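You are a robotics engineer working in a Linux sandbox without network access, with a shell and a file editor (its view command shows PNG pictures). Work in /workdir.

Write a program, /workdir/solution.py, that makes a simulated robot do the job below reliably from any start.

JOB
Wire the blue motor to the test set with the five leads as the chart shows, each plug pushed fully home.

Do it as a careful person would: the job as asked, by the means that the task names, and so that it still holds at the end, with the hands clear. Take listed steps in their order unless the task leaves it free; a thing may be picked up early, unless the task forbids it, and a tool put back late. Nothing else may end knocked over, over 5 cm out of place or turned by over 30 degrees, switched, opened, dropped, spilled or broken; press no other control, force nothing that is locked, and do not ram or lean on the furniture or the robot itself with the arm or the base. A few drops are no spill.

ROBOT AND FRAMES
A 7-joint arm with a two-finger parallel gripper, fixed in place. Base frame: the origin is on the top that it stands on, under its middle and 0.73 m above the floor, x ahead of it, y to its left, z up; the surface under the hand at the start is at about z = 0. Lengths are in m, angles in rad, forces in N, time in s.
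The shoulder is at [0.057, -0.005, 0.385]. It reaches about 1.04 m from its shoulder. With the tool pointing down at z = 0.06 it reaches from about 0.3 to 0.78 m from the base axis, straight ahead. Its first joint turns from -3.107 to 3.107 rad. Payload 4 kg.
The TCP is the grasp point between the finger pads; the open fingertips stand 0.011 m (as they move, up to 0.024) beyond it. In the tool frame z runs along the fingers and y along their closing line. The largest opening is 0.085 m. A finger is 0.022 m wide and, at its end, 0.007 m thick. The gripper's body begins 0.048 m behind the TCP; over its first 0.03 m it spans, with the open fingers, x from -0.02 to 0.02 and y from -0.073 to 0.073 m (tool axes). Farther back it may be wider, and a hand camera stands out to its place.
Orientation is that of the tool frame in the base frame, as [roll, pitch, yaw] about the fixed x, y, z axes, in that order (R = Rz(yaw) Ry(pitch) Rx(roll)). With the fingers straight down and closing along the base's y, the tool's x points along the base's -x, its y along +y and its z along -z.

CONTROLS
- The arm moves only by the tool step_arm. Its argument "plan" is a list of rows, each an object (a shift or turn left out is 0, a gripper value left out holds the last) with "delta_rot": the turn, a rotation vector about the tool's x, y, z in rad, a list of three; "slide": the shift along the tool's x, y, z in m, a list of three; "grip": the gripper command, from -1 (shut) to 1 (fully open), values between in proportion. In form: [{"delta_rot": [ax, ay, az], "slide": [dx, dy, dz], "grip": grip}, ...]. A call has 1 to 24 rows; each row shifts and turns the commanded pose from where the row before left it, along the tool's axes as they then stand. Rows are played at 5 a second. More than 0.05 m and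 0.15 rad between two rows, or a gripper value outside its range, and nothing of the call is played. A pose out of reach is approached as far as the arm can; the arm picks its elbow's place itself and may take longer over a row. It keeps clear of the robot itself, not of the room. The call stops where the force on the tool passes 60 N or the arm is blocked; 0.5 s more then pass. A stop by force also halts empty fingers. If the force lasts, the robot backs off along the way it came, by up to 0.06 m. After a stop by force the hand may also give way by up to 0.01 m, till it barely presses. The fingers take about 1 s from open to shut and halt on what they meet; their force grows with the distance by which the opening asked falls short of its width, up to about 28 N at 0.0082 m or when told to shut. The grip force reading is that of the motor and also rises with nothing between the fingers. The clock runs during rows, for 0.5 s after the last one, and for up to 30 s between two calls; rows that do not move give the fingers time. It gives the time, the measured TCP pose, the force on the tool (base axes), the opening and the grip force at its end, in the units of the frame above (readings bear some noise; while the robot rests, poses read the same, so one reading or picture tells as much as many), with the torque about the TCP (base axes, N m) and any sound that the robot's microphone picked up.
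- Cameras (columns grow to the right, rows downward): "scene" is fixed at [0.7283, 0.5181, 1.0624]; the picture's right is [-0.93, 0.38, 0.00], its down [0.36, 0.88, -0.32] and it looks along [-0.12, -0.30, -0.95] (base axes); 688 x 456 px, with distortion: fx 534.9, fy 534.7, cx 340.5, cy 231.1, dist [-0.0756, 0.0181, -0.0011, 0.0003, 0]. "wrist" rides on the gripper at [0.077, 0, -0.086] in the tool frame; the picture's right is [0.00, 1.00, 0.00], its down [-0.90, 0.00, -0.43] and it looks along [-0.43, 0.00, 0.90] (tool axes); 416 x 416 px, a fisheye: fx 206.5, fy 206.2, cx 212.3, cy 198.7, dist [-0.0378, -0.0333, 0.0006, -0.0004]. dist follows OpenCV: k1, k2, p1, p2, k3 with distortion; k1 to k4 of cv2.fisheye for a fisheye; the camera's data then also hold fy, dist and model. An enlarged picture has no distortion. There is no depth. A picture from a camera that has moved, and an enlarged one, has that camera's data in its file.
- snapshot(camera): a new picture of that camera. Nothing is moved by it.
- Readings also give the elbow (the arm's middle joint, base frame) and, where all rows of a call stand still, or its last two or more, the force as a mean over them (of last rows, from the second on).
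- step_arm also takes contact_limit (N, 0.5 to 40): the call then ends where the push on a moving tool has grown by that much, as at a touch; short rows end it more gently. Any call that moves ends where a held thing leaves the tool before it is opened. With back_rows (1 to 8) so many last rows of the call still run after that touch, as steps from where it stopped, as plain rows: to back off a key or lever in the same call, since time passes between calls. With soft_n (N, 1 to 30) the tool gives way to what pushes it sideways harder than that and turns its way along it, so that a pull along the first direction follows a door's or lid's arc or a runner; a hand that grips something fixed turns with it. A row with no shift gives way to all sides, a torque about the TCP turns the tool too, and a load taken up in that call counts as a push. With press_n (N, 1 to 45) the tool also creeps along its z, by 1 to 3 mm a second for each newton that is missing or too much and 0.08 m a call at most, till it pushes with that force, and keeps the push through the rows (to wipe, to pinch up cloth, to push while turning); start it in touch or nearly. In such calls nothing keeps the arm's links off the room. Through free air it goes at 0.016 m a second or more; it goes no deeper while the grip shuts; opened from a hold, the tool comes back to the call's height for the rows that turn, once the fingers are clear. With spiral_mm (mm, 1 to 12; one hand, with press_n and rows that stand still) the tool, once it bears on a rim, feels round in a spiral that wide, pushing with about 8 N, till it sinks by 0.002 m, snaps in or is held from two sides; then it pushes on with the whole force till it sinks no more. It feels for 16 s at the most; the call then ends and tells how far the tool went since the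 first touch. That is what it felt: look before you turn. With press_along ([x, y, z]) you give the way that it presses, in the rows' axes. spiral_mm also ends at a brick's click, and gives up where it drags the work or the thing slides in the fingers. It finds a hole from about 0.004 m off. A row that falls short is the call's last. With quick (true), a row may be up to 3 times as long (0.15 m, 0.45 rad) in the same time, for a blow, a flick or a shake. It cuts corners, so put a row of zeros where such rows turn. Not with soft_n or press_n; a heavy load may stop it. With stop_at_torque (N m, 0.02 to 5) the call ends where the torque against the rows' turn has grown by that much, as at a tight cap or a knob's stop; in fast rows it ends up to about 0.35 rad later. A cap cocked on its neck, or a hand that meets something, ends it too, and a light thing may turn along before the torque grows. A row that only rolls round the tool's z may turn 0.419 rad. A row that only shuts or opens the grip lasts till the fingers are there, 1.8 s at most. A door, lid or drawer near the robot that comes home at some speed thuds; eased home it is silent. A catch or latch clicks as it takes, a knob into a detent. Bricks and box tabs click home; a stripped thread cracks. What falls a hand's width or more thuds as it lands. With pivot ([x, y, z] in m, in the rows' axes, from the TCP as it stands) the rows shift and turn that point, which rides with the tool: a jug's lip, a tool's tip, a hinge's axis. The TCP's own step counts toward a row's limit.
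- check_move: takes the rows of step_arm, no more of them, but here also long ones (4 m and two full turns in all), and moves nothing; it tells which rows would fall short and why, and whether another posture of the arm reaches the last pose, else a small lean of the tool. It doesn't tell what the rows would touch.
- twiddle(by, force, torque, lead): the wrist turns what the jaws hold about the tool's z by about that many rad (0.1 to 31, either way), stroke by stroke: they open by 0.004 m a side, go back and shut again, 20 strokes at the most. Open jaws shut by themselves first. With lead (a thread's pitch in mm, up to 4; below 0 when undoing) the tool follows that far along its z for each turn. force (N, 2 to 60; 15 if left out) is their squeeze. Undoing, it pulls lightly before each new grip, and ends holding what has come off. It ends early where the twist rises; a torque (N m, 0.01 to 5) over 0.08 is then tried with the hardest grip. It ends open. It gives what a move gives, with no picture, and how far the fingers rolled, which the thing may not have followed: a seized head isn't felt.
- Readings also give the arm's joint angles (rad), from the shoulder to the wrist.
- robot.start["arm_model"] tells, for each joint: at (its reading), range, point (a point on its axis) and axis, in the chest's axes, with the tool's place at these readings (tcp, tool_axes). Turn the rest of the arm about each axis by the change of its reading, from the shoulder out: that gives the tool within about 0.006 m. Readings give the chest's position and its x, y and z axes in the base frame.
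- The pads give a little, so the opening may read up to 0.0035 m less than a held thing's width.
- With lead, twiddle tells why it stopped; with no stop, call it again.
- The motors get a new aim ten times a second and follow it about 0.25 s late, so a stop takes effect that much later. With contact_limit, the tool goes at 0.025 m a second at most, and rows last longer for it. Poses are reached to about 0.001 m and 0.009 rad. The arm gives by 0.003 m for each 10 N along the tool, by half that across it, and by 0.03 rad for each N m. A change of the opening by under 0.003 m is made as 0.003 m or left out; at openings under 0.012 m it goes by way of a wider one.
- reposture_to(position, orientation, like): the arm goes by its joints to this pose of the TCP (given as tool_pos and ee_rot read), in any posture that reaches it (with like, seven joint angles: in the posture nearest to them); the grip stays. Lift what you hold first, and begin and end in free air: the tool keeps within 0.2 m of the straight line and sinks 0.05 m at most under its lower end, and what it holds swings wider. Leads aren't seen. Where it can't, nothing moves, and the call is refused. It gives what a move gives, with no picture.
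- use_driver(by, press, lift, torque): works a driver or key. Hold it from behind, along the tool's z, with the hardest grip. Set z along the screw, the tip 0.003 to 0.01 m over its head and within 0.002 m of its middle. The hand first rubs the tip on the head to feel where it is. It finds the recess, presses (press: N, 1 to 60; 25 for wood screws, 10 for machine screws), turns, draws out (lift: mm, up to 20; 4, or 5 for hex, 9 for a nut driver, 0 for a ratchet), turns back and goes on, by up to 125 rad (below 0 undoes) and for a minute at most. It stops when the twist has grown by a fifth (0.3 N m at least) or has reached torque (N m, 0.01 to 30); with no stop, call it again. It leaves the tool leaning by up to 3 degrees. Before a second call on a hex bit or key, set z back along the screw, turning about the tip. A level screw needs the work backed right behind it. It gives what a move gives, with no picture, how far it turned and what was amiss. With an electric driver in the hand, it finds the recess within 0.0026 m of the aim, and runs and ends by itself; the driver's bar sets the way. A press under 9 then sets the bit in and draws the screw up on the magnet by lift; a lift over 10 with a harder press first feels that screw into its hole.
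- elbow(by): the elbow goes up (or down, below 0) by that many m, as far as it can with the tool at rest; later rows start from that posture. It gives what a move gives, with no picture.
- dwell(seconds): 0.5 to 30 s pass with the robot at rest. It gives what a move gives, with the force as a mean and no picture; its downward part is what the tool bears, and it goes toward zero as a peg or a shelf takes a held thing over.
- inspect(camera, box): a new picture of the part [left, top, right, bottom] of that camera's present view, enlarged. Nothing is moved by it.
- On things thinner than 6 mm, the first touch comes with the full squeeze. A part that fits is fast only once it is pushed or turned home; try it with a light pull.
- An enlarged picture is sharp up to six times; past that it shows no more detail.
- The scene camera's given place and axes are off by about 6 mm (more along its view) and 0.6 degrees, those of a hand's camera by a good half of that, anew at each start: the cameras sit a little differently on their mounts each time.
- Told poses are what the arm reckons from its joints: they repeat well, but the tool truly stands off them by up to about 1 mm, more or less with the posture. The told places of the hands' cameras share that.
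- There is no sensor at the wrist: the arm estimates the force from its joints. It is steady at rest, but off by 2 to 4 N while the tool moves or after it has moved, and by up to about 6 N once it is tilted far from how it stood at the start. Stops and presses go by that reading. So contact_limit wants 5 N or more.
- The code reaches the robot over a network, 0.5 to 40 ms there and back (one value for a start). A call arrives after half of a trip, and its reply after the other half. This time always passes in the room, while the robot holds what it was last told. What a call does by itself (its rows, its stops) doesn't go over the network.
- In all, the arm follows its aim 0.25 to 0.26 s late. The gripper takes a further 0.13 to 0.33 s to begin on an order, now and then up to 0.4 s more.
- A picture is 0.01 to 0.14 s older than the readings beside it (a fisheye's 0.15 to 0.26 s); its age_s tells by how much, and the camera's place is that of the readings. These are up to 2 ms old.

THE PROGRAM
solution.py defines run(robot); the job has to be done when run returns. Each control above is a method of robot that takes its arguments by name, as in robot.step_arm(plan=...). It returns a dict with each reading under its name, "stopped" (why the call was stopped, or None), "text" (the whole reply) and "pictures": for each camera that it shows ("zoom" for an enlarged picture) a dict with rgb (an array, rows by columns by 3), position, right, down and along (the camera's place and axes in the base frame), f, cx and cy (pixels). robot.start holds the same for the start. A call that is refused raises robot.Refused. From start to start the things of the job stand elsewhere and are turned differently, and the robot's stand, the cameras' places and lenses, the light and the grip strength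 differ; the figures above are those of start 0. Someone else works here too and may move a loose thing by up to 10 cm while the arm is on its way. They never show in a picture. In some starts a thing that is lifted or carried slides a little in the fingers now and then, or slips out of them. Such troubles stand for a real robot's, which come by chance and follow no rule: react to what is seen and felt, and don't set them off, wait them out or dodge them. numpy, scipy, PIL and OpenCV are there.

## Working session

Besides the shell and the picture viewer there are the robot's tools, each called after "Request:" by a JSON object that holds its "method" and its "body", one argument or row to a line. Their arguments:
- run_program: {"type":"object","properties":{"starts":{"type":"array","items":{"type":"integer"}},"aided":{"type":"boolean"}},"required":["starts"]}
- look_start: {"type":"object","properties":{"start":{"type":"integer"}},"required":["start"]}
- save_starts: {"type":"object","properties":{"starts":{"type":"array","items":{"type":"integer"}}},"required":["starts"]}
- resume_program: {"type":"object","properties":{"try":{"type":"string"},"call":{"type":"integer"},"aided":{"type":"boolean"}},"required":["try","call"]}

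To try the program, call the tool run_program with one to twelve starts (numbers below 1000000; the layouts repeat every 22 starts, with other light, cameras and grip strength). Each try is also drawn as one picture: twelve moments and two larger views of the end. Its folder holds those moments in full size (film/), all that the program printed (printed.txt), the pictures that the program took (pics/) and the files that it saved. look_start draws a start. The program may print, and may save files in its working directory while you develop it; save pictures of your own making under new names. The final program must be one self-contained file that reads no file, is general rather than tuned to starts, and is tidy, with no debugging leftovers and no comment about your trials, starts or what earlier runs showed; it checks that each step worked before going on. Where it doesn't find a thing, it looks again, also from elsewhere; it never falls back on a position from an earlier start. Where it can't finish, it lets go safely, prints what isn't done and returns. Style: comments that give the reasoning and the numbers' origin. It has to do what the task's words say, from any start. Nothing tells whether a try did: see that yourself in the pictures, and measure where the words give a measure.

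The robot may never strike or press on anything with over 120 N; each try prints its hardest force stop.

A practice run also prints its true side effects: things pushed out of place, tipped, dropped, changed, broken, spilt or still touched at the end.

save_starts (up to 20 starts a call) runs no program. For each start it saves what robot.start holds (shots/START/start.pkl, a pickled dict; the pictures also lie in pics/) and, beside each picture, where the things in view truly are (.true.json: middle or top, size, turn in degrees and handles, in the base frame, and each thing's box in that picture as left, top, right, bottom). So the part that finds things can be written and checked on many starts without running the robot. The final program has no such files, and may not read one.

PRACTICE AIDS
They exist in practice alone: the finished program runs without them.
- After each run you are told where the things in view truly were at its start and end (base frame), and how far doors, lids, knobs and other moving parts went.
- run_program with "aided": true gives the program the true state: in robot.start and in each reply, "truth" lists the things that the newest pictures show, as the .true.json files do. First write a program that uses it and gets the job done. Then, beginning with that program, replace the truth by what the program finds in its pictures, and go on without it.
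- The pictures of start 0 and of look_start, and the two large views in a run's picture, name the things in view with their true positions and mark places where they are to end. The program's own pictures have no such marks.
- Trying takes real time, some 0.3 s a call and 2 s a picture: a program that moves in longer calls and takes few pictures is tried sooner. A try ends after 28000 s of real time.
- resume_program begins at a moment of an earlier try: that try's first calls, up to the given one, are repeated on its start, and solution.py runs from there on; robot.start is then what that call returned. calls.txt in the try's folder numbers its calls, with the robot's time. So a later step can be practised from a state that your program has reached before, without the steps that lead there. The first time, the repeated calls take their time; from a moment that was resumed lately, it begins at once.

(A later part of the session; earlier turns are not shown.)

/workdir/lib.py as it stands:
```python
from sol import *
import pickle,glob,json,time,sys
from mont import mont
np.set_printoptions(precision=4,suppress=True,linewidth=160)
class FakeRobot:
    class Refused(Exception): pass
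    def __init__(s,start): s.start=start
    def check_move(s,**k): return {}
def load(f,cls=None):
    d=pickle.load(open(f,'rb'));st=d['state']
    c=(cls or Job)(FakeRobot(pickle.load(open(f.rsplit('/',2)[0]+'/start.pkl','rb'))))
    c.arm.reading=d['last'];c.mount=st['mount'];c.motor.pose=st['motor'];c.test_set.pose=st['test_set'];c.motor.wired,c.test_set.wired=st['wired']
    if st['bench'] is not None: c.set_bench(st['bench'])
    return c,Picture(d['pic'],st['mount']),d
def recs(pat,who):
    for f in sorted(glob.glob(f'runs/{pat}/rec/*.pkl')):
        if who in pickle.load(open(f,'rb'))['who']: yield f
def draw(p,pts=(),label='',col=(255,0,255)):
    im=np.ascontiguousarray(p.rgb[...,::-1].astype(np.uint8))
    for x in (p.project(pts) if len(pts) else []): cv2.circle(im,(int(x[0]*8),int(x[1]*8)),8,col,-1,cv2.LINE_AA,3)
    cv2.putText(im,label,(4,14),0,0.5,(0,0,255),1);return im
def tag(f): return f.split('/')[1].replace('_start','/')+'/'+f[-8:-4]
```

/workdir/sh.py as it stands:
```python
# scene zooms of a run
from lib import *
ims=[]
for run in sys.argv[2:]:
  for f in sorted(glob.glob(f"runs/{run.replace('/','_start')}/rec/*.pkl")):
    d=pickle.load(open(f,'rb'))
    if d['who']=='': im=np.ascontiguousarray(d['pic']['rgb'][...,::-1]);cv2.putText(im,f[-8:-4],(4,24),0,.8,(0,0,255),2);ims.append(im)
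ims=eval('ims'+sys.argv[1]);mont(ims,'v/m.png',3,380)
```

```bash
cd /workdir; python sh.py '[:6]' 039/57;  grep -E "^12[2-7] step" runs/039_start79/log.txt | cut -c1-150; python - <<'E'
import pickle,glob
for r in ('57','79','13'):
  for f in sorted(glob.glob(f'/workdir/runs/039_start{r}/rec/*.pkl'))[-7:-2]:
    d=pickle.load(open(f,'rb'));l=d['last'];t=[x for x in d['truth'] or [] if 'set' in x['name']]
    print(r,f[-8:-4],l.get('mean force'),l['wrist_torque'],l['gripper_force'],[x.get('middle') for x in t])
E
```

```text
123 step t 192.6 p [0.6339, 0.286, 0.3725] F [-3.8, -6.2, -28.0] gap 0.0128 q [-0.0, 0.7, -0.8, 1.3, -2.7, -0.9, 0.1] trouble_in/play 
125 step t 198.0 p [0.6364, 0.2865, 0.3774] F [-4.1, -10.0, -27.8] gap 0.0128 q [-0.0, 0.7, -0.8, 1.3, -2.7, -0.9, 0.1] trouble_in/play 
127 step t 199.3 p [0.6389, 0.2978, 0.4027] F [-0.3, 0.1, -2.4] gap 0.0 q [-0.0, 0.6, -0.8, 1.3, -2.7, -0.9, 0.1] trouble_in/play ['heard: thud', 'sto
57 0098 [-0.35, -0.31, 0.23] [0.37, -0.18, 0.15] 0.1 [None]
57 0114 None [0.28, -0.05, 0.04] 28.8 [None]
57 0121 [-2.2, -6.61, -20.96] [-0.55, 0.07, -0.29] 28.7 [None]
57 0123 [-3.06, -6.84, -24.98] [-0.45, -0.2, -0.34] 28.3 [None]
57 0125 [-1.16, -7.14, -26.79] [-0.09, 0.17, -0.04] 23.1 [None]
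79 0120 [-2.73, -5.44, -21.23] [-0.2, 0.16, 0.03] 44.7 [None]
79 0122 [-3.45, -6.58, -25.11] [-0.3, 0.33, 0.05] 44.7 [None]
79 0124 [-3.56, -6.4, -26.9] [-0.66, 0.03, -0.22] 44.8 [None]
79 0126 [-3.0, -7.31, -28.76] [-0.32, -0.03, -0.13] 44.6 [None]
79 0128 [-2.79, -8.34, -22.97] [0.13, -0.13, 0.07] 35.7 [None]
13 0113 None [-0.46, 0.5, -0.26] 30.7 [None]
13 0120 [-2.28, -3.65, -22.48] [-0.62, 0.42, 0.17] 30.6 [None]
13 0122 [-2.26, -4.57, -26.34] [-0.46, 0.41, 0.1] 30.7 [None]
13 0124 [-2.09, -5.57, -27.76] [-0.68, 0.32, 0.1] 30.8 [None]
13 0126 [-1.42, -4.91, -24.07] [-0.27, -0.02, 0.07] 24.0 [None]Traceback (most recent call last):
  File "/workdir/sh.py", line 8, in <module>
    ims=eval('ims'+sys.argv[1]);mont(ims,'v/m.png',3,380)
                                ~~~~^^^^^^^^^^^^^^^^^^^^^
  File "/workdir/mont.py", line 10, in mont
    W=max(r.shape[1] for r in rows)
ValueError: max() iterable argument is empty
```

View /workdir/v/m.png

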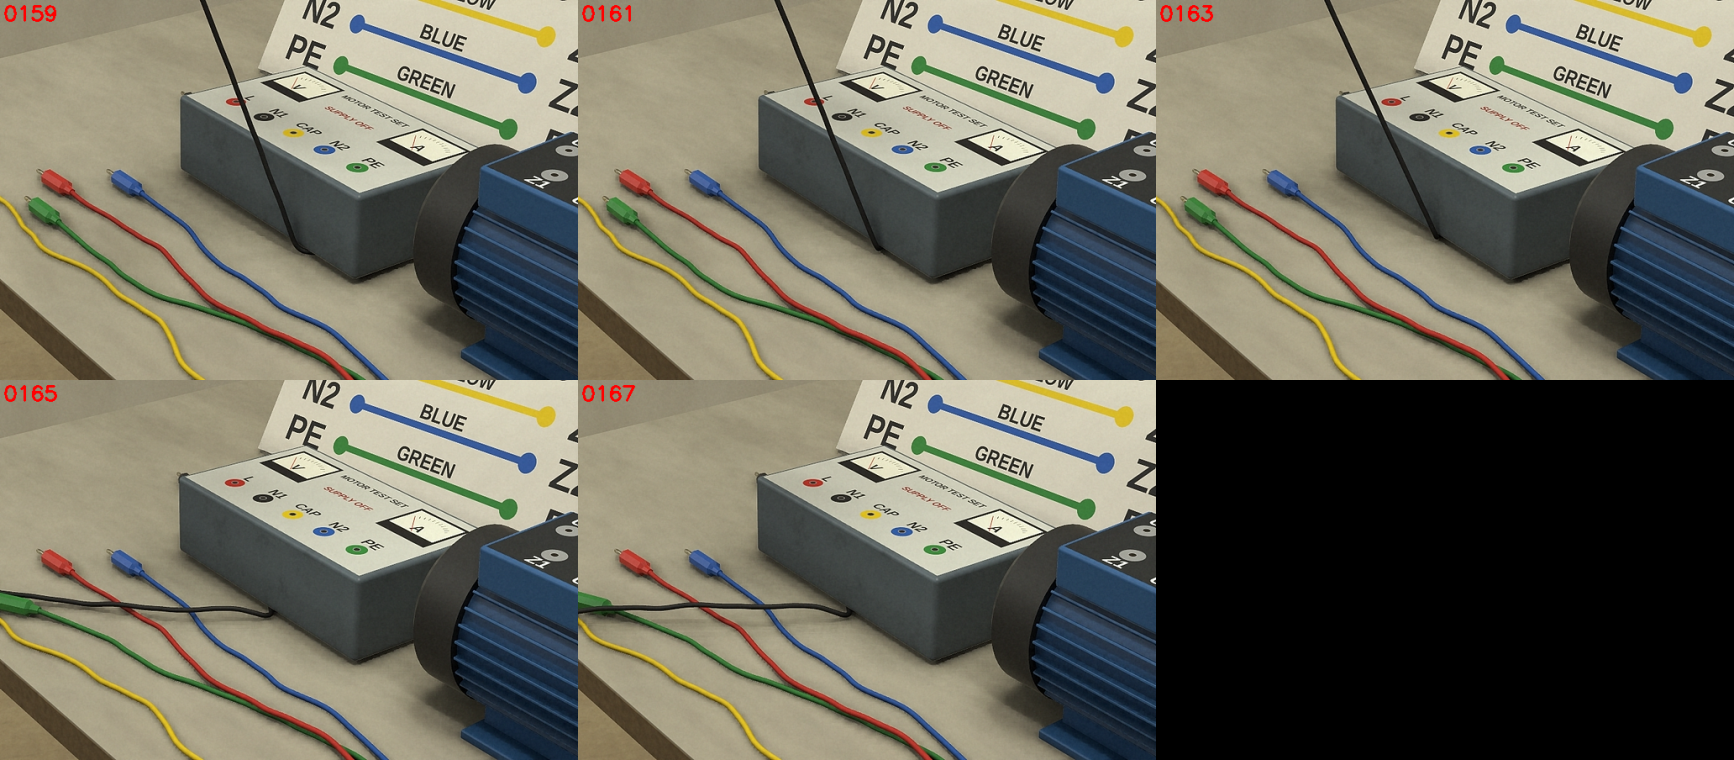

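```bash
cd /workdir && ls && wc -l src/*.py && cat exp.py && cat final.sh stub.sh build.sh
```

```text
__pycache__
build.sh
close_eval.py
coll.py
dbg.sh
dev.py
ed.py
ev.sh
exp.py
fake.py
final.sh
hand.py
held_eval.py
held_set.py
ins.py
jumps.py
lay.py
lib.py
mont.py
ortho.py
ov.py
pics
pics.py
pin_eval.py
plan_test.py
rec.py
res.py
rough.py
rp.py
runs
sh.py
shots
show.py
sol.py
solution.py
src
src_ctx7
src_ctx8
start0
stub.sh
sub.py
summ.py
sw.py
t.py
t2.py
t3.py
t4.py
tops.py
trap.py
trap_peel.py
v
zs.py
   464 src/a_base.py
   215 src/b_see.py
   256 src/c_plugs.py
   255 src/d_job.py
   633 src/e_job.py
   134 src/f_job.py
  1957 total
from sol import *
from rec import *
import glob,json
np.set_printoptions(precision=4,suppress=True,linewidth=200)
def shot(c,centre,half=.25):
    p=Picture(c.robot.start['pictures']['scene'],np.eye(4))
    px=p.project(centre+np.array([(x,y,z) for x in(-half,half) for y in(-.14,.14) for z in(0,.1)]))
    lo=np.maximum(px.min(0),0);hi=np.minimum(px.max(0),(687,455))
    c.robot.inspect(camera='scene',box=np.r_[lo,hi].astype(int).tolist())
class W(Job):
    def debug(s,tag,*a):
        a=list(a)
        if len(a)>1 and getattr(a[-1],'shape',0)==(4,4):
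            if tag=='over': d=(inverse(a[-2])@a[-1])[:3,3]
            else: d=a[-1][:3,3]-a[-2][:3,3]
            a[-2:]=[np.round(d*1000,1)]
        if a and isinstance(a[0],dict): a[0]=[round(float(v),3) for v in a[0].values()]
        out('DBG',tag,*a)
        if tag=='=====' and s.robot.n>s.cut: raise Cut()
    cut=1100
class Cut(Exception): pass
def resumed(rb,run,n,cls=W):
    rb.start=pickle.load(open(f'/workdir/runs/{run}/start.pkl','rb'));now=rb.last;rb.n=n
    pickle.dump(rb.start,open('start.pkl','wb'))
    f=[f for f in sorted(glob.glob(f'/workdir/runs/{run}/rec/*.pkl')) if int(f[-8:-4])>n][0];st=pickle.load(open(f,'rb'))['state']
    c=cls(rb);c.arm.reading=now;c.mount=st['mount'];c.motor.pose=st['motor'];c.test_set.pose=st['test_set'];c.motor.wired,c.test_set.wired=st['wired'];c.set_bench(st['bench']);rb.job=c
    return c
def run(robot):
    rb=Rec(robot);c=None
    try:
        if robot.start['time_s']>0:
            import res;res.go(rb)
        else:
            c=W(rb);rb.job=c;n=int(os.getcwd().split('start')[-1])
            if n%22==13:
                import trap;trap.go(c,n)
            else: c.work()
    except Cut: pass
    finally:
        c=rb.job;out('DBG ===== END',len(c.motor.wired)+len(c.test_set.wired),'t',rb.last['time_s'],'real',round(time.time()-rb.t0))
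#!/bin/bash
# the program without its development hooks
cd /workdir; ./build.sh
python - <<'PY'
import re
s=open('sol.py').read()
s=s.replace("\n    def debug(self, *a):\n        pass\n","")
s=re.sub(r"(?m)^ *self\.debug\(.*\n","",s)
assert 'debug' not in s
compile(s,'solution.py','exec')
open('solution.py','w').write(s)
print(len(s.splitlines()),'lines')
PY
#!/bin/bash
cd /workdir; ./build.sh; printf "import sys\nsys.path.insert(0,'/workdir')\nfrom exp import run\n" > solution.py
#!/bin/bash
cd /workdir; cat src/[a-z]_*.py > sol.py
```

```bash
cd /workdir && cat src/e_job.py
```

```text
# ---------------------------------------------------------------- the job

HOVER = 0.045           # height above a grip for the last look
LOOK_GAP = 0.04         # the fingers leave the plug and its surroundings in view
ROOM = 0.004            # between hand and device, twice the error of their poses
HIGH = PIN + 0.095      # height above a seat at which the pin passes over the arches of seated cables
OVER = PIN + 0.06       # height above a seat from which the rings are measured
BACK_OFF = frame((0, 0, -0.04))     # along the fingers, this takes the pads off a seated plug


class Grip:
    """A way to take a lying plug, or a piece of its cable.

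    The pads meet it `back` behind its front face, tilted by `tilt` toward the camera's
    side (the pin's, unless `flip`) and rolled by `roll` about the plug.  They open to
    `gap`, and their lowest corner comes down to `floor` above the bench.
    """

    def __init__(self, back, gap, tilt=np.pi / 2 - SLANT, roll=0.0, flip=False, floor=0.0):
        self.back, self.gap, self.tilt, self.roll, self.flip, self.floor = back, gap, tilt, roll, flip, floor

    def pose(self, plug):
        sink = (plug[2, 3] - self.floor - (self.gap / 2 + PAD_THICK) * abs(np.sin(self.roll))) / np.cos(self.roll)
        # The plug's axis cuts a chord off the pad's lowest corner; its middle is the grip point.
        slope = np.tan(max(self.tilt, 1e-3))
        ahead = (min(sink / slope, 2 * PAD_HALF) - sink * slope) / 2
        point = np.array([-PAD_HALF, 0, TIP_Z]) + turn([0, -self.tilt, 0]) @ (ahead, 0, -sink)
        rotation = turn(plug[:3, 2] * self.roll) @ hand_rotation(bearing(plug[:3, 2]) + np.pi * self.flip, self.tilt)
        return frame(apply(plug, (0, 0, -self.back)) - rotation @ point, rotation)

    def along(self):
        """The stretch of the plug beside which the pads are lower than a cable's top."""
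        reach = 0.0055 if self.tilt > 0.5 else PAD_HALF
        return -self.back + np.linspace(-reach, reach, 12)

    def lands_free(self, plug):
        """Whether the pads come down on bare bench, and shut without catching a cable."""
        across = np.arange(plug.pose[2, 3] + 0.0025, self.gap / 2 + PAD_THICK + 0.0005, 0.001)
        return plug.view.clutter(plug.pose, np.r_[across, -across], self.along(), but=plug.colour) < 0.85

    def is_crossed(self, plug):
        """Whether another cable lies across the plug just there."""
        return plug.view.clutter(plug.pose, (-0.003, 0.0, 0.003), self.along(), but=plug.colour) > 0.85


# Grips from which a plug can go straight into its socket.  Nearer than 0.018 m to the
# front the pads would meet the panel, farther than 0.024 m they would leave the body.
FINE_GRIPS = [Grip(back, gap) for gap in (0.022, 0.018) for back in (0.021, 0.024, 0.018)]
# Grips that only serve to move a plug to a bare spot, the best first.  A tilt adds reach,
# a roll leans the hand off a device, and a floor keeps the pads above cables.
TILTS = ((0, False), (20, False), (0, True), (20, True), (35, False), (10, False), (48, False), (35, True))
BODY_GRIPS = [Grip(back, 0.018, rad(tilt), rad(roll), flip, floor)
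              for rolls, floor in (((0,), 0.0), ((12, -12), 0.0), ((0,), 0.0045))
              for tilt, flip in TILTS for back in (0.015, 0.023, 0.008) for roll in rolls if tilt <= 35 or not floor]
# A hand that stands askew to the plug gets past a corner.  The plug is then 0.028 m across,
# and the pads either turn it straight or hold it by its ends.
ASKEW = rad(30)
ASKEW_GRIPS = [Grip(0.012, 0.034, rad(tilt), rad(roll)) for tilt, roll in ((0, 0), (20, 0), (12, 0), (30, 0), (0, 12), (0, -12))]
CABLE_GRIPS = [Grip(0.0, 0.013, rad(tilt), flip=flip) for tilt, flip in TILTS[:5]]


class Wiring(Cell):
    def __init__(self, robot):
        super().__init__(robot)
        self.trail = []         # while a lead is held: the poses that lead back to where it lay
        self.misses = []        # tool poses of grips that didn't work

    def has_missed(self, pose):
        return any(distance < 0.007 and angle < 0.2 for distance, angle in (apart(pose, miss) for miss in self.misses))

    def tether_allows(self, colour, points, length):
        """Whether the points are in reach of that much cable from the lead's seated plug, if it has one."""
        tops = [apply(device.socket(name), UP * (BODY + TAPER)) for device in self.devices
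                for name, wired in device.wired.items() if wired == colour]
        # The bends at both ends and round the devices take up 0.08 m.
        return np.all([np.linalg.norm(points - top, axis=-1) < length - 0.08 for top in tops], axis=0)

    def is_overhung(self, points):
        """Whether wired leads hang over the points.  They would close over a hand there, and hook it as it rose."""
        u, v, _ = self.on_bench(points).T
        motor, test_set = (self.on_bench(device.pose[:3, 3]) for device in self.devices)
        return (bool(set(self.motor.wired.values()) & set(self.test_set.wired.values()))
                & (u > motor[0] - 0.03) & (u < test_set[0] + 0.03) & (v < max(motor[1], test_set[1]) + 0.15))

    def is_fenced_in(self, plug):
        """Whether a wired lead is seen to pass before the plug, or within 0.025 m of it."""
        strip = self.bench @ frame(self.on_bench(plug.middle))
        points = apply(strip, list(itertools.product(np.arange(-0.025, 0.026, 0.002), np.arange(-0.025, 0.1, 0.002), [0])))
        return any(self.overview.picture.sample(points[None], self.overview.solid[colour])[0][self.overview.sees(points)].max(initial=0) > 0.5
                   for colour in set(self.motor.wired.values()) & set(self.test_set.wired.values()))

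    def neighbours_clear(self, grip, plug):
        """The least distance from the hand, in the grip's pose, to other loose plugs."""
        boxes = [box for other in self.loose if np.linalg.norm(other.middle - plug[:3, 3]) < 0.15
                 for box in other.boxes()]
        return hand_clearance(boxes, [grip.pose(plug)], grip.gap).min() if boxes else 1.0

    def descent(self, grip, plug):
        """The way down to a grip and the hand's least distance to the devices on it."""
        pose = grip.pose(plug)
        way = [aloft(pose), shifted(pose, UP * HOVER), pose]
        boxes = self.obstacles()
        return way, min(hand_clearance(boxes, in_steps(way[0], way[1:2]), LOOK_GAP).min(),
                        hand_clearance(boxes, in_steps(way[1], way[2:], step=0.015), grip.gap).min())

    def is_feasible(self, grip, piece, least=ROOM):
        way, room = self.descent(grip, piece.pose)
        return room > least and self.arm.best_merit(way, self.obstacles() + [BENCH]) > 0

    def seats(self, device, socket, held):
        """The plug's poses at home, with the tool's, in which the hand clears seated plugs.

        The hand always leans back: at the front or sides its camera would hook a cable.
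        """
        for lean in rad([-90, -75, -105, -60, -120, -45]):
            home = device.socket(socket) @ frame(rotation=hand_rotation(lean, 0))
            seat = home @ inverse(held)
            way = in_steps(shifted(seat, UP * OVER), [seat, seat @ BACK_OFF], step=0.01)
            if hand_clearance(self.obstacles() + [BENCH], way, 0.02).min() > 0.001:
                yield lean, seat

    def sweep(self, device, seat):
        """Poses with the pin just clear of the panel, from behind the socket to before it.

        Seated cables arch over their neighbours, and would get pinched under a plug that
        came straight down.  Coming from behind, the plug pushes them away to the front.
        """
        poses = [shifted(seat, UP * (PIN + 0.0015) + device.pose[:3, 1] * v) for v in (-0.025, -0.018, -0.01, 0, 0.009)]
        free = np.minimum(*(hand_clearance(self.obstacles(), [shifted(pose, UP * z) for pose in poses], 0.013)
                            for z in (0.0, OVER - PIN)))
        return [pose for pose, room in zip(poses, free) if room > 0.003] or poses[3:4]

    def run_in(self, device, seat):
        """The way to above a seat; the plug comes in from the front, trailing its cable."""
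        front, behind = shifted(seat, UP * HIGH + device.pose[:3, 1] * 0.09), self.sweep(device, seat)[0]
        return [front, raised_to(behind, front[2, 3]), raised_to(behind, seat[2, 3] + OVER)]

    def carries(self, lift, device, seat, held):
        """Ways that begin with the poses of the lift and end above a seat."""
        front, *rest = self.run_in(device, seat)
        for swing, rise in ((0.5, 0.6), (0.2, 0.85), (0.0, 0.85), (0.2, 1.2)):
            middle = frame(blend(lift[-1], front, 0.6)[:3, 3], blend(lift[-1], front, swing)[:3, :3])
            middle[2, 3] = lift[-1][2, 3] + rise * (front[2, 3] - lift[-1][2, 3])
            way = [*lift, middle, front, *rest]
            poses = in_steps(way[0], way[1:], step=0.02)
            tips = np.array([apply(pose @ held, (0, 0, PIN)) for pose in poses])
            if min(hand_clearance(self.obstacles(), poses, 0.013).min(), clearance(self.obstacles(), tips).min()) > 0.003:
                yield way

    def routes(self, grip, plug, device, socket, rearing=0.0):
        """Whole ways from a grip to the socket, each with the hand's lean there and the carry.

        The plug may first rear up by an angle.  A cable that lies across its own then slides
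        off, instead of being scooped up by the arch that forms behind an upright plug.
        """
        start = grip.pose(plug)
        held = inverse(start) @ plug
        lift = [plug @ frame((up, 0, -back), turn([0, part * rearing, 0])) @ inverse(held)
                for up, back, part in (((0.015, 0, 0), (0.08, 0.01, 0.6), (0.16, 0.06, 1)) if rearing else [(0.03, 0, 0)])]
        for lean, seat in self.seats(device, socket, held):
            for carry in itertools.islice(self.carries(lift, device, seat, held), 2):
                yield [start] + carry + [self.sweep(device, seat)[0], seat, seat @ BACK_OFF], lean, carry

    def rearings(self, plug):
        """The angles by which a plug may rear up, the best first; not where a cable would slide off the bench."""
        behind = np.arange(-0.15, -BODY, 0.002)
        is_overlaid = self.overview.clutter(plug.pose, np.linspace(-0.012, 0.012, 13), behind, but=plug.colour) > 0.5
        is_inland = self.on_bench(apply(plug.pose, behind[:, None] * UP))[:, 1].max() < -0.07
        return rad([25, 15, 0] if is_overlaid and is_inland else [0])

    def approach(self, lead_in, routes):
        """Go to the start of `lead_in` in a posture that does for it and one of the routes; returns that, or None."""
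        for least in (0.55, 0.3, 0.0):
            for route in routes:
                if self.arm.travel(lead_in + route[0], self.obstacles() + [BENCH], least):
                    return route
        return None

    def take(self, plug, device, socket):
        """Take a plug where it lies, if it can go straight to its socket from there.

        Returns its pose in the hand, the hand's lean at the socket and the carry, or None.
        """
        def suits(grip):
            # A neighbour that is brushed by a millimetre just rolls aside.
            return (grip.lands_free(plug) and not grip.is_crossed(plug) and not self.has_missed(grip.pose(plug.pose))
                    and self.neighbours_clear(grip, plug.pose) > -0.001 and self.descent(grip, plug.pose)[1] > 0.005)

        grip = next(filter(suits, FINE_GRIPS), None)
        for rearing in self.rearings(plug) if grip else ():
            route = self.approach(self.descent(grip, plug.pose)[0], list(self.routes(grip, plug.pose, device, socket, rearing)))
            if route:
                self.debug(*(("rear", np.degrees(rearing).round()) if rearing else ("rings",)))
                return self.pick_up(self.look_again(plug, grip), grip), *route[1:]
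        self.debug("noroute" if grip else "nogrip", [(int(g.lands_free(plug)), int(g.is_crossed(plug)), round(1000 * self.neighbours_clear(g, plug.pose)), round(1000 * self.descent(g, plug.pose)[1])) for g in FINE_GRIPS[3:4]])
        return None

    def look_again(self, plug, grip):
        """From above the plug: go down till the camera is close, and return the plug's exact pose."""
        self.arm.open_to(LOOK_GAP)
        self.arm.move([shifted(grip.pose(plug.pose), UP * HOVER)])
        self.arm.rest()
        view = self.close_view(plug)
        pose = fit_outline(view.picture, plug.pose)
        if not view.shows_body(plug.colour, pose):
            raise Trouble(f"the {plug.colour} plug is not where it was")
        return pose

    def shut_on(self, piece, grip):
        """From just above a plug or a piece of cable: go down and shut.  Returns its pose in the hand."""
        arm, pose = self.arm, grip.pose(piece)
        # A touch on the bench fixes the plug's depth in the pads better than the told pose does.
        arm.attempt([shifted(pose, -UP * (0.0 if grip.floor else 0.004))], step=0.004, contact_limit=7)
        if arm.pose[2, 3] - pose[2, 3] > 0.0028:
            raise Trouble("the fingers landed on something")
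        arm.open_to(0)
        self.trail = [arm.pose]
        if not -0.002 < arm.gap - 2 * piece[2, 3] < (0.017 if grip in ASKEW_GRIPS else 0.002):
            raise Trouble("the fingers didn't get the lead alone")
        return inverse(pose) @ piece

    def pick_up(self, piece, grip):
        arm, pose = self.arm, grip.pose(piece)
        self.misses.append(pose)
        arm.open_to(grip.gap)
        arm.move([shifted(pose, UP * 0.03)])
        arm.settle_at(shifted(pose, UP * 0.016))
        held = self.shut_on(piece, grip)
        self.misses.pop()
        return held

    def carry(self, way):
        self.trail += way
        self.arm.move(way, step=0.025, angle=0.1)

    def lower(self, pose):
        self.arm.attempt([shifted(pose, UP * 0.001)], step=0.005, contact_limit=7)

    def let_go(self):
        self.arm.open_to(min(self.arm.gap + 0.009, FULL_GAP))
        self.trail = []
        self.arm.attempt([shifted(self.arm.pose, UP * 0.03)], step=0.015)

    def bare_spots(self, plug, device, socket):
        """Poses near the plug from which it could go straight to its socket, the best first."""
        way_out = bearing(self.bench[:3, 0]) + (np.pi if device is self.motor else 0)
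        shifts = np.arange(-0.2, 0.201, 0.01)
        trials = np.array(list(itertools.product(shifts, shifts, rad([0, 15, -15, 30, -30]))))
        fronts = apply(flat_frame(*plug.pose[:3, 3], way_out), trials * (1, 1, 0))
        pins = np.c_[np.cos(way_out + trials[:, 2]), np.sin(way_out + trials[:, 2]), np.zeros(len(trials))]
        # The pads need 0.02 m to each side of the body, the pin and the tail half as much.
        along, need = np.array([(0.012, 0.01), (-0.008, 0.017), (-0.02, 0.021), (-0.032, 0.019), (-0.05, 0.008)]).T
        points = fronts[:, None] + along[:, None] * pins[:, None]
        spare = (self.overview.bare_radius(points, plug.colour) - need).min(1)
< truncated lines 257-380 >
..., axis=-1), 0.33)

        boxes = self.obstacles()
        towards = bearing(self.bench[:3, 1]) + rad(np.arange(0, 360, 20))
        outs = np.c_[np.cos(towards), np.sin(towards), np.zeros(len(towards))]
        corners = np.array([(x, y, TIP_Z) for x in (-PAD_HALF, PAD_HALF) for y in (-PAD_THICK, PAD_THICK)])
        # The hand shows its narrow side to what is in the way.  It draws the plug's middle
        # away from that, or else its front a longer way along it.
        for back, stroke, sides in ((0.02, 0.035, (180, 0)), (0.006, 0.065, (90, -90, 60, -60))):
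            point = apply(plug.pose, (0, 0, -back)) * (1, 1, 0)
            gain = openness(point + stroke * outs) - openness(point)
            # A lean takes the hand off the obstacle, and a slant adds reach.
            for slant, i, lean, side, behind in itertools.product(
                    rad([0, 12, -12, 25, -25, 40, -40]), [i for i in np.argsort(-gain)[:5] if gain[i] > 0.015],
                    rad([0, 15, 30, 40]), rad(sides), (0.01, 0.013, 0.017, 0.022, 0.027)):
                rotation = turn(outs[i] * slant) @ turn(np.cross(UP, outs[i]) * lean) @ hand_rotation(towards[i] + side, 0)
                tips = corners @ rotation.T
                lead = tips @ (0.1 * outs[i] - UP)
                corner = tips[lead > lead.max() - 0.001].mean(0)        # the lowest of the leading edge
                start = frame(point - behind * outs[i] - corner, rotation)
                way = [aloft(start), shifted(start, UP * 0.02), start, shifted(start, outs[i] * (behind + stroke))]
                if (hand_clearance(boxes, [start], 0.0).min() > 0.003
                        and hand_clearance(plug.boxes(), in_steps(way[1], way[2:3], step=0.004), 0.0).min() > 0.0015
                        and hand_clearance(boxes, in_steps(way[0], way, step=0.015), 0.0).min() > 0.003):
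                    yield way

    def rake(self, plug):
        """Draw out a plug that lies too near to something for any grip; False if it doesn't, or can't be."""
        if any(self.is_feasible(grip, piece) for grip, piece, _ in self.body_holds(plug) if not grip.floor):
            return False
        arm = self.arm
        for way in self.rakes(plug):
            if not self.has_missed(way[2]) and arm.travel(way, self.obstacles() + [BENCH]):
                self.misses.append(way[2])
                arm.open_to(0)
                arm.move(way[1:2])
                arm.settle_at(way[1])
                arm.attempt([shifted(way[2], -UP * 0.003)], step=0.004, contact_limit=7)
                height = arm.pose[2, 3] - way[2][2, 3]
                self.debug("rake", round(height, 4), self.on_bench(plug.middle)[:2].round(2).tolist())
                # It clears the bench by 0.001 m; if it has landed on the lead, it bears on that by as much.
                lift = UP * (height + (0.001 if height < 0.003 else -0.001))
                arm.attempt([shifted(pose, lift) for pose in way[2:]], step=0.005, contact_limit=15)
                return True
        return False

    def held_pose(self, meant):
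        """The plug's pose in the hand as the camera sees it now, and how well that fits."""
        plug = self.arm.pose @ meant
        picture = self.enlarge(apply(plug, plug_patch((-0.012, 0.012), (-BODY - 0.014, PIN + 0.008))))
        plug, fit = fit_held(picture, plug)
        return inverse(self.arm.pose) @ plug, fit

    def remeasure(self, device, socket):
        """Correct the device's pose by its free rings, seen in the posture in which the plug goes in."""
        free = sorted(device.free_sockets(),
                      key=lambda name: np.linalg.norm(np.subtract(device.sockets[name], device.sockets[socket])))[:3]
        picture, rings = self.read_rings(device, 0.005, free)
        if not rings and len(free) < 3:     # cables may hide the last ones; the pin will tell
            self.debug("norings")
            return
        slack = np.array([0.003, 0.003, 0.0005, 0.001, 0.001, 0.005])
        pose, misfit = fit_panel(picture, device, rings, slack) if rings else (None, np.inf)
        if misfit > 0.0004:
            device.may_have_moved = True
            raise Trouble(f"the sockets of the {device.name} are not where they were")
        self.debug("rings", list(rings), device.socket(socket), pose @ frame((*device.sockets[socket], 0)))
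        device.pose = pose

    def enter(self, device, seat):
        """Put the pin into the hole, and tell whether it went in; `seat` is the tool's pose with the plug home."""
        arm, sweep = self.arm, self.sweep(device, seat)
        if not arm.attempt([shifted(sweep[0], UP * 0.004)], step=0.005, contact_limit=15):
            return False
        arm.attempt([sweep[0], sweep[-1]], step=0.005, contact_limit=8)
        # The hole takes a pin from 0.0015 m off, and the camera is least sure along its view, which
        # runs along v.  The pin hops from place to place, since dragging it would swing the plug.
        for u, v in ((0, 0), (0, 0.002), (0, -0.002), (0.0018, 0), (-0.0018, 0), (0, 0.004), (0, -0.004)):
            over = shifted(seat, device.pose[:3, :3] @ (u, v, PIN + 0.002))
            arm.settle_at(over)
            # The pin slides in for 0.009 m against 6 N at most, so more force means it is on the rim.
            arm.attempt([shifted(over, -UP * 0.01)], step=0.002, contact_limit=10)
            depth = PIN + seat[2, 3] - arm.pose[2, 3]
            self.debug("hop", round(depth * 1000, 1))
            if depth > 0.003:
                return True
            arm.attempt([raised_to(arm.pose, over[2, 3])], step=0.004)
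        return False

    def push_home(self):
        """Push the entered plug till its catch snaps, and tell whether it did."""
        arm, start = self.arm, self.arm.pose
        # The catch takes about 18 N, and the outstretched arm gives by up to 0.015 m under 30 N.
        arm.attempt([shifted(start, -UP * 0.032)], step=0.002, contact_limit=28)
        self.debug("push", "snap" in arm.sounds, round((arm.pose[2, 3] - start[2, 3]) * 1000, 1))
        # In giving, the arm also presses sideways, which can wedge the pin.  Small circles free it.
        for radius, force in ((0.001, 25), (0.0018, 28), (0.0012, 33)):
            if "snap" in arm.sounds or arm.pose[2, 3] < start[2, 3] - 0.014:
                break
            circle = [shifted(arm.pose, radius * np.array([np.cos(part), np.sin(part), 0])) for part in rad(np.arange(0, 360, 45))]
            arm.play(arm.rows([arm.pose] + circle + [arm.pose]), press_n=force, press_along=(start[:3, :3].T @ -UP).tolist())
            self.debug("circle", "snap" in arm.sounds, round((arm.pose[2, 3] - start[2, 3]) * 1000, 1), arm.force.tolist())
        if "snap" not in arm.sounds:
            return False
        # At a stop the hand gives way, and can draw the plug back by 0.002 m.  So the last push
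        # has no stop, and is eased off before the fingers open.
        for force in (20, 4):
            arm.play([{}] * 3, press_n=force, press_along=(start[:3, :3].T @ -UP).tolist())
            self.debug("pressed", round((arm.pose[2, 3] - start[2, 3]) * 1000, 1), round(arm.force[2]), arm.sounds.count("snap"))
        return True

    def draw_out(self, seat):
        """Draw the pin straight out; never so hard that the device, of 50 N, comes along."""
        arm = self.arm
        arm.attempt([shifted(arm.pose, UP * 0.002)], step=0.002)
        drawn = arm.attempt([raised_to(arm.pose, seat[2, 3] + PIN + 0.012)], step=0.003, contact_limit=30)
        self.debug("drawn", drawn, arm.force.tolist(), arm.gap)
        return drawn and arm.gap > 0.011

    def leave_in(self, colour, device, socket):
        self.arm.open_to(0.022)
        self.trail, device.wired[socket] = [], colour
        self.arm.attempt([self.arm.pose @ BACK_OFF], step=0.02)

    def wire(self, colour, device, socket, meant, lean, carry):
        """Take the plug in the hand to its socket and push it home; `meant` is its pose in the hand."""
        arm = self.arm
        self.carry(carry)
        for _ in range(3):
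            arm.rest()
            self.remeasure(device, socket)
            held, fit = self.held_pose(meant)
            self.debug("over", round(np.degrees(rotvec((inverse(meant) @ held)[:3, :3])[1]), 1), round(fit, 1), meant, held)
            # The hand makes up for the plug's swing, so that the pin goes in upright.
            seat = device.socket(socket) @ frame(rotation=hand_rotation(lean, 0)) @ inverse(held)
            # A plug with all its rims in sight fits by 4 or more.
            if fit < 2.5 or apart(meant, held)[1] > rad(15) or hand_clearance(self.obstacles(), [seat], 0.013).min() < -0.001:
                raise Trouble("the plug has slid in the fingers")
            arm.sounds = ""
            has_snapped = self.enter(device, seat) and self.push_home()
            if has_snapped or not self.draw_out(seat):
                self.leave_in(colour, device, socket)
                if not has_snapped:     # either its catch holds it after all, or it has slipped out of the fingers
                    self.check_sockets(device)
                return
            arm.move([raised_to(arm.pose, carry[-1][2, 3]), carry[-1]], step=0.02)
        device.may_have_moved = True
        raise Trouble("the plug doesn't go home")

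    def hauls(self, device, socket):
        """Ways to unplug a lead, lift it and lay it along the front of the bench, toward the other device.

        Each is the way to the grip, the way up, the way down, and what wire() needs to put the plug back.
        """
        outward = 1 if device is self.test_set else -1
        along, u = bearing(self.bench[:3, 0]), self.on_bench(device.pose[:3, 3])[0]
        for height, span, beyond, twist in itertools.product((0.58, 0.52), (0.61, 0.53), (0.1, 0.03, -0.04), rad([90, 60, 30])):
            # The loose plug touches down 0.09 m from the edge, clear of the wired leads.
            foot = apply(self.bench, (u + outward * beyond, -0.09, 0))
            spot = lying_plug(*(foot - outward * span * self.bench[:3, 0])[:2], along + np.pi * (outward > 0))
            end = FINE_GRIPS[0].pose(spot)
            held = inverse(end) @ spot
            top = frame(foot + UP * height, hand_rotation(along - np.pi / 2 - outward * twist, 0)) @ inverse(held)
            down = [shifted(end, UP * 0.08 - spot[:3, 2] * 0.1), shifted(end, UP * 0.015 - spot[:3, 2] * 0.01), end]
            if hand_clearance(self.obstacles(), in_steps(top, down), 0.022).min() > 0.01:
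                for lean, seat in self.seats(device, socket, held):
                    run_in = self.run_in(device, seat)
                    yield ([aloft(seat @ BACK_OFF), seat @ BACK_OFF, seat], [shifted(seat, UP * HIGH), run_in[0], top],
                           down, (held, lean, run_in))

    def lay_afresh(self, colour, device, socket):
        """Bring a lead's loose plug into the open by lifting the lead from its seated end till it dangles."""
        arm = self.arm
        self.rise()
        del device.wired[socket]
        hauls = [(sum(haul[:3], []), haul) for haul in self.hauls(device, socket)]
        haul = self.approach([], hauls)
        device.wired[socket] = colour
        if not haul:
            raise Trouble(f"the {colour} lead can't be laid afresh")
        (_, before, seat), up, down, way_back = haul[1]
        arm.open_to(0.022)
        arm.move([before])
        arm.attempt([seat], step=0.005, contact_limit=12)
        arm.open_to(0)
        if abs(arm.gap - 2 * PLUG_RADIUS) > 0.002 or not self.draw_out(seat):
            self.leave_in(colour, device, socket)
            raise Trouble(f"the {colour} plug doesn't come out")
        del device.wired[socket]
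        self.trail = down[::-1]
        # A free lead weighs under 1 N; the limit is set by the force reading's drift.
        if not arm.attempt(up, step=0.005, angle=0.02, contact_limit=14) and arm.gap > 0.011:
            self.wire(colour, device, socket, *way_back)
            raise Trouble(f"the {colour} lead is caught")
        arm.move(down[:-1], step=0.02, angle=0.08)
        self.lower(down[-1])
        self.let_go()

    def recover(self):
        """Take a lead that is still held back to where it lay, and free the hand."""
        arm = self.arm
        if self.trail and arm.gap > 0.002:
            trail = self.trail[:1] + in_steps(self.trail[0], self.trail[1:], step=0.01)
            nearest = int(np.argmin([apart(arm.pose, pose)[0] for pose in trail]))
            if nearest < 2 or arm.attempt(trail[nearest - 1:0:-1], step=0.005, angle=0.03, contact_limit=18):
                self.lower(trail[0])
            self.let_go()
        self.trail = []
        self.rise()

    def connect(self, colour, device, socket, is_last_resort=False):
        """One attempt to get a plug of that colour into the socket, or at least nearer to that."""
        if device.may_have_moved:
            self.find_again(device)
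        plug = self.find_plug(colour, device)
        is_overhung = self.is_overhung(plug.middle)
        if is_overhung and self.is_fenced_in(plug) and not is_last_resort:
            raise OutOfReach(f"the {colour} plug lies under the wired leads")
        taken = not is_overhung and self.take(plug, device, socket)
        if not taken and not self.rake(plug):
            taken = self.take_aside(plug, device, socket)
        if taken:
            self.wire(colour, device, socket, *taken)

    def trouble_in(self, step, *arguments):
        """Do a step.  If it goes wrong, free the hand and return the trouble; otherwise None."""
        try:
            step(*arguments)
        except Trouble as trouble:
            self.debug("TROUBLE", trouble)
            self.recover()
            return trouble
        return None

    def wire_lead(self, colour):
        # The test set comes first, as its lower panel takes up too little cable to drag the other plug.
        ends, failures, dead_ends = list(zip((self.test_set, self.motor), CHART[colour])), 0, 0
        for _ in range(18):
            open_ends = [(device, socket) for device, socket in ends if socket not in device.wired]
            if not open_ends or dead_ends >= 5:
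                return
            self.debug("=====", colour, open_ends[0][0].name)
            trouble = self.trouble_in(self.connect, colour, *open_ends[0], dead_ends >= 2)
            failures = 0 if open_ends[0][1] in open_ends[0][0].wired else failures + 1
            if isinstance(trouble, OutOfReach) or failures >= 7:
                failures, dead_ends = 0, dead_ends + 1
                if len(open_ends) == 1 and dead_ends < 5:
                    self.debug("afresh")
                    self.trouble_in(self.lay_afresh, colour, *next(end for end in ends if end not in open_ends))
                # Either way the other end has the next turn.
                ends = open_ends[::-1] if len(open_ends) == 2 else ends

    def debug(self, *a):
        pass
```

```bash
cd /workdir && cat src/f_job.py
```

```text
# ---------------------------------------------------------------- a lead that runs under the motor

# In the motor's frame: where its shaft is gripped, and what it tips over when that is raised:
# the rear edge of its feet and then, from 5.4 degrees on, the rim of its fan cover.
SHAFT, TOE, HEEL = np.array([(-0.105, 0, -0.0785), (0.052, 0, -0.138), (0.105, 0, -0.133)])
OFF_SHAFT = frame((0, 0, -0.028))
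TOE_PITCH = rad(5.4)
HIGH_PITCH = rad(16)    # the feet clear a cable by 0.005 m
LOW_PITCH = rad(7.5)    # they just clear the bench, and the fan cover leans less toward the test set
SWING = rad(48)         # takes all of the front foot behind the line of the motor's axis, or nearly


def about(point, vector):
    return frame(point) @ frame(rotation=turn(vector)) @ frame(-point)


def tipped(pitch, swing):
    """The motor's motion, in its own frame, as its shaft is raised and swung toward the back."""
    on_toes = about(TOE, (0, min(pitch, TOE_PITCH), 0))
    heel, more = apply(on_toes, HEEL), max(0.0, pitch - TOE_PITCH)
    # On its rim it can roll; rolled back till the far foot touches, the near one is twice as high.
    rolled = frame((0, (HEEL - SHAFT)[2] * more, 0)) @ about(SHAFT, (more, 0, 0))
    return about(heel, UP * swing) @ about(heel, (0, more, 0)) @ on_toes @ rolled


class Job(Wiring):
    def pinned(self):
        """The colour of a lead that runs between the motor's feet, where no plug can pass; or None."""
        for plug in self.overlook(*self.lookouts(self.motor)[0]):
            pieces = list(self.overview.cable(plug))
            u, v, _ = apply(inverse(self.motor.pose), (pieces[-1][1] if pieces else plug).pose[:3, 3])
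            # A cable that goes round the feet keeps 0.05 m or more from the motor's axis.
            if -0.125 < u < 0 and abs(v) < 0.04:
                return plug.colour
        return None

    def lifts(self, swing, top):
        """Ways to tip the motor to the pitch `top` and set it down turned by the swing, or else by most of it.

        Each is the turn and the tool's poses.  The motor is too heavy to lift, but its shaft
        end weighs 22 N.  The hand comes from the front, so that one finger lies under the
        shaft, and leans over the motor, away from the robot's stand.
        """
        others = STAND + self.backdrop + self.test_set.boxes() + self.test_set.plug_boxes() + [BENCH]
        # The stand's box is 0.008 m too large; some of that is kept in hand for the way back.
        room = -0.005 if swing > 0 else -0.008
        # Roll toward the front, lean, and the shaft's depth between the pads; all clear the terminal box.
        for part, (roll, lean, depth) in itertools.product((1.0, 0.9, 0.8, 0.7), ((55, 10, 0.02), (52, 10, 0.016))):
            rotation = turn([-rad(roll), 0, 0]) @ hand_rotation(np.pi, rad(lean))
            grip = frame(SHAFT - rotation @ (0, 0, TIP_Z - depth), rotation)
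            pitches = [0, TOE_PITCH / 2, *np.linspace(TOE_PITCH, top, 3)]
            stages = [*((pitch, 0) for pitch in pitches), *((top, turned) for turned in np.linspace(0, part * swing, 4)),
                      *((pitch, part * swing) for pitch in pitches[-2::-1])]
            way = [self.motor.pose @ tipped(*stage) @ grip for stage in stages]
            # Aloft the hand leans farther over the motor, or the wrist would pass too near to the shoulder.
            leaning = frame(rotation=rotation.T @ turn([0, rad(18), 0]) @ rotation)
            first, last = way[0] @ OFF_SHAFT, way[-1] @ OFF_SHAFT
            way = [aloft(first @ leaning), first, *way, last, aloft(last @ leaning)]
            if hand_clearance(others, in_steps(way[0], way, step=0.015), 0.013).min() > room:
                yield way, part * swing

    def swing_motor(self, swing, pitch):
        """Raise the motor by its shaft, turn it about its fan cover, and see where it stands."""
        arm = self.arm
        self.rise()
        arm.open_to(0.028)
        lift = next((lift for lift in self.lifts(swing, pitch) if arm.travel(lift[0], self.obstacles() + [BENCH])), None)
        if not lift:
            raise Trouble("the motor's shaft is out of reach")
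        (above, before, grip, *way, _, beyond), turned = lift
        self.debug("lift", np.degrees(turned).round(), np.degrees(np.arccos(-grip[2, 2])).round())
        arm.move([before])
        if arm.attempt([grip], step=0.005, contact_limit=10):
            arm.open_to(0)
            # The arm sags by 0.012 m under the load, so each stage is aimed from where the last ended.
            for pose in way:
                if arm.gap > 0.008:     # the shaft is 0.012 m thick
                    arm.attempt([pose], step=0.005, angle=0.03)
                    self.debug("stage", np.round((arm.pose[:3, 3] - pose[:3, 3]) * 1000).astype(int), np.round(arm.force).astype(int), arm.gap, arm.reading["stopped"] or "")
            self.debug("set down", arm.force.tolist(), arm.gap)
            arm.open_to(0.028)
            self.motor.pose, above = self.motor.pose @ tipped(0, turned), beyond
            self.test_set.may_have_moved = True     # the fan cover can brush it
        arm.attempt([arm.pose @ OFF_SHAFT, above], step=0.015)
        self.find_again(self.motor)

    def turn_motor(self, yaw, pitch):
        """Turn the motor till its axis has that bearing."""
        for _ in range(3):
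            swing = wrap(yaw - bearing(self.motor.pose[:3, 0]))
            self.debug("=====", "turn", np.degrees(swing).round(), self.motor.pose[:3, 3].round(4))
            if abs(swing) < rad(7):
                return
            self.trouble_in(self.swing_motor, swing, pitch)

    def free_lead(self):
        """If the motor stands over a lead: turn it off that, wire the lead, and turn it back."""
        colour, yaw = self.pinned(), bearing(self.motor.pose[:3, 0])
        if colour:
            self.turn_motor(yaw + SWING, HIGH_PITCH)
            self.wire_lead(colour)
            self.turn_motor(yaw, LOW_PITCH)

    def unwired(self):
        return [f"{colour} lead to {socket} of the {device.name}" for colour, sockets in CHART.items()
                for device, socket in zip((self.test_set, self.motor), sockets) if socket not in device.wired]

    def work(self):
        if all(self.trouble_in(self.survey) for _ in range(3)):
            return
        for _ in range(2):
            self.trouble_in(self.free_lead)
            # Lead by lead: a cable that is fast at both ends can't be swept away by the next.
            for colour in CHART:
                self.wire_lead(colour)
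            for device in self.devices:
                self.trouble_in(self.check_sockets, device)
            if not self.unwired():
                break
        self.rise()


def run(robot):
    job = Job(robot)
    try:
        job.work()
    except robot.Refused as refusal:
        print("The robot refused a call:", refusal)
        with contextlib.suppress(robot.Refused):
            job.recover()
    for connection in job.unwired():
        print("Not done:", connection)
```

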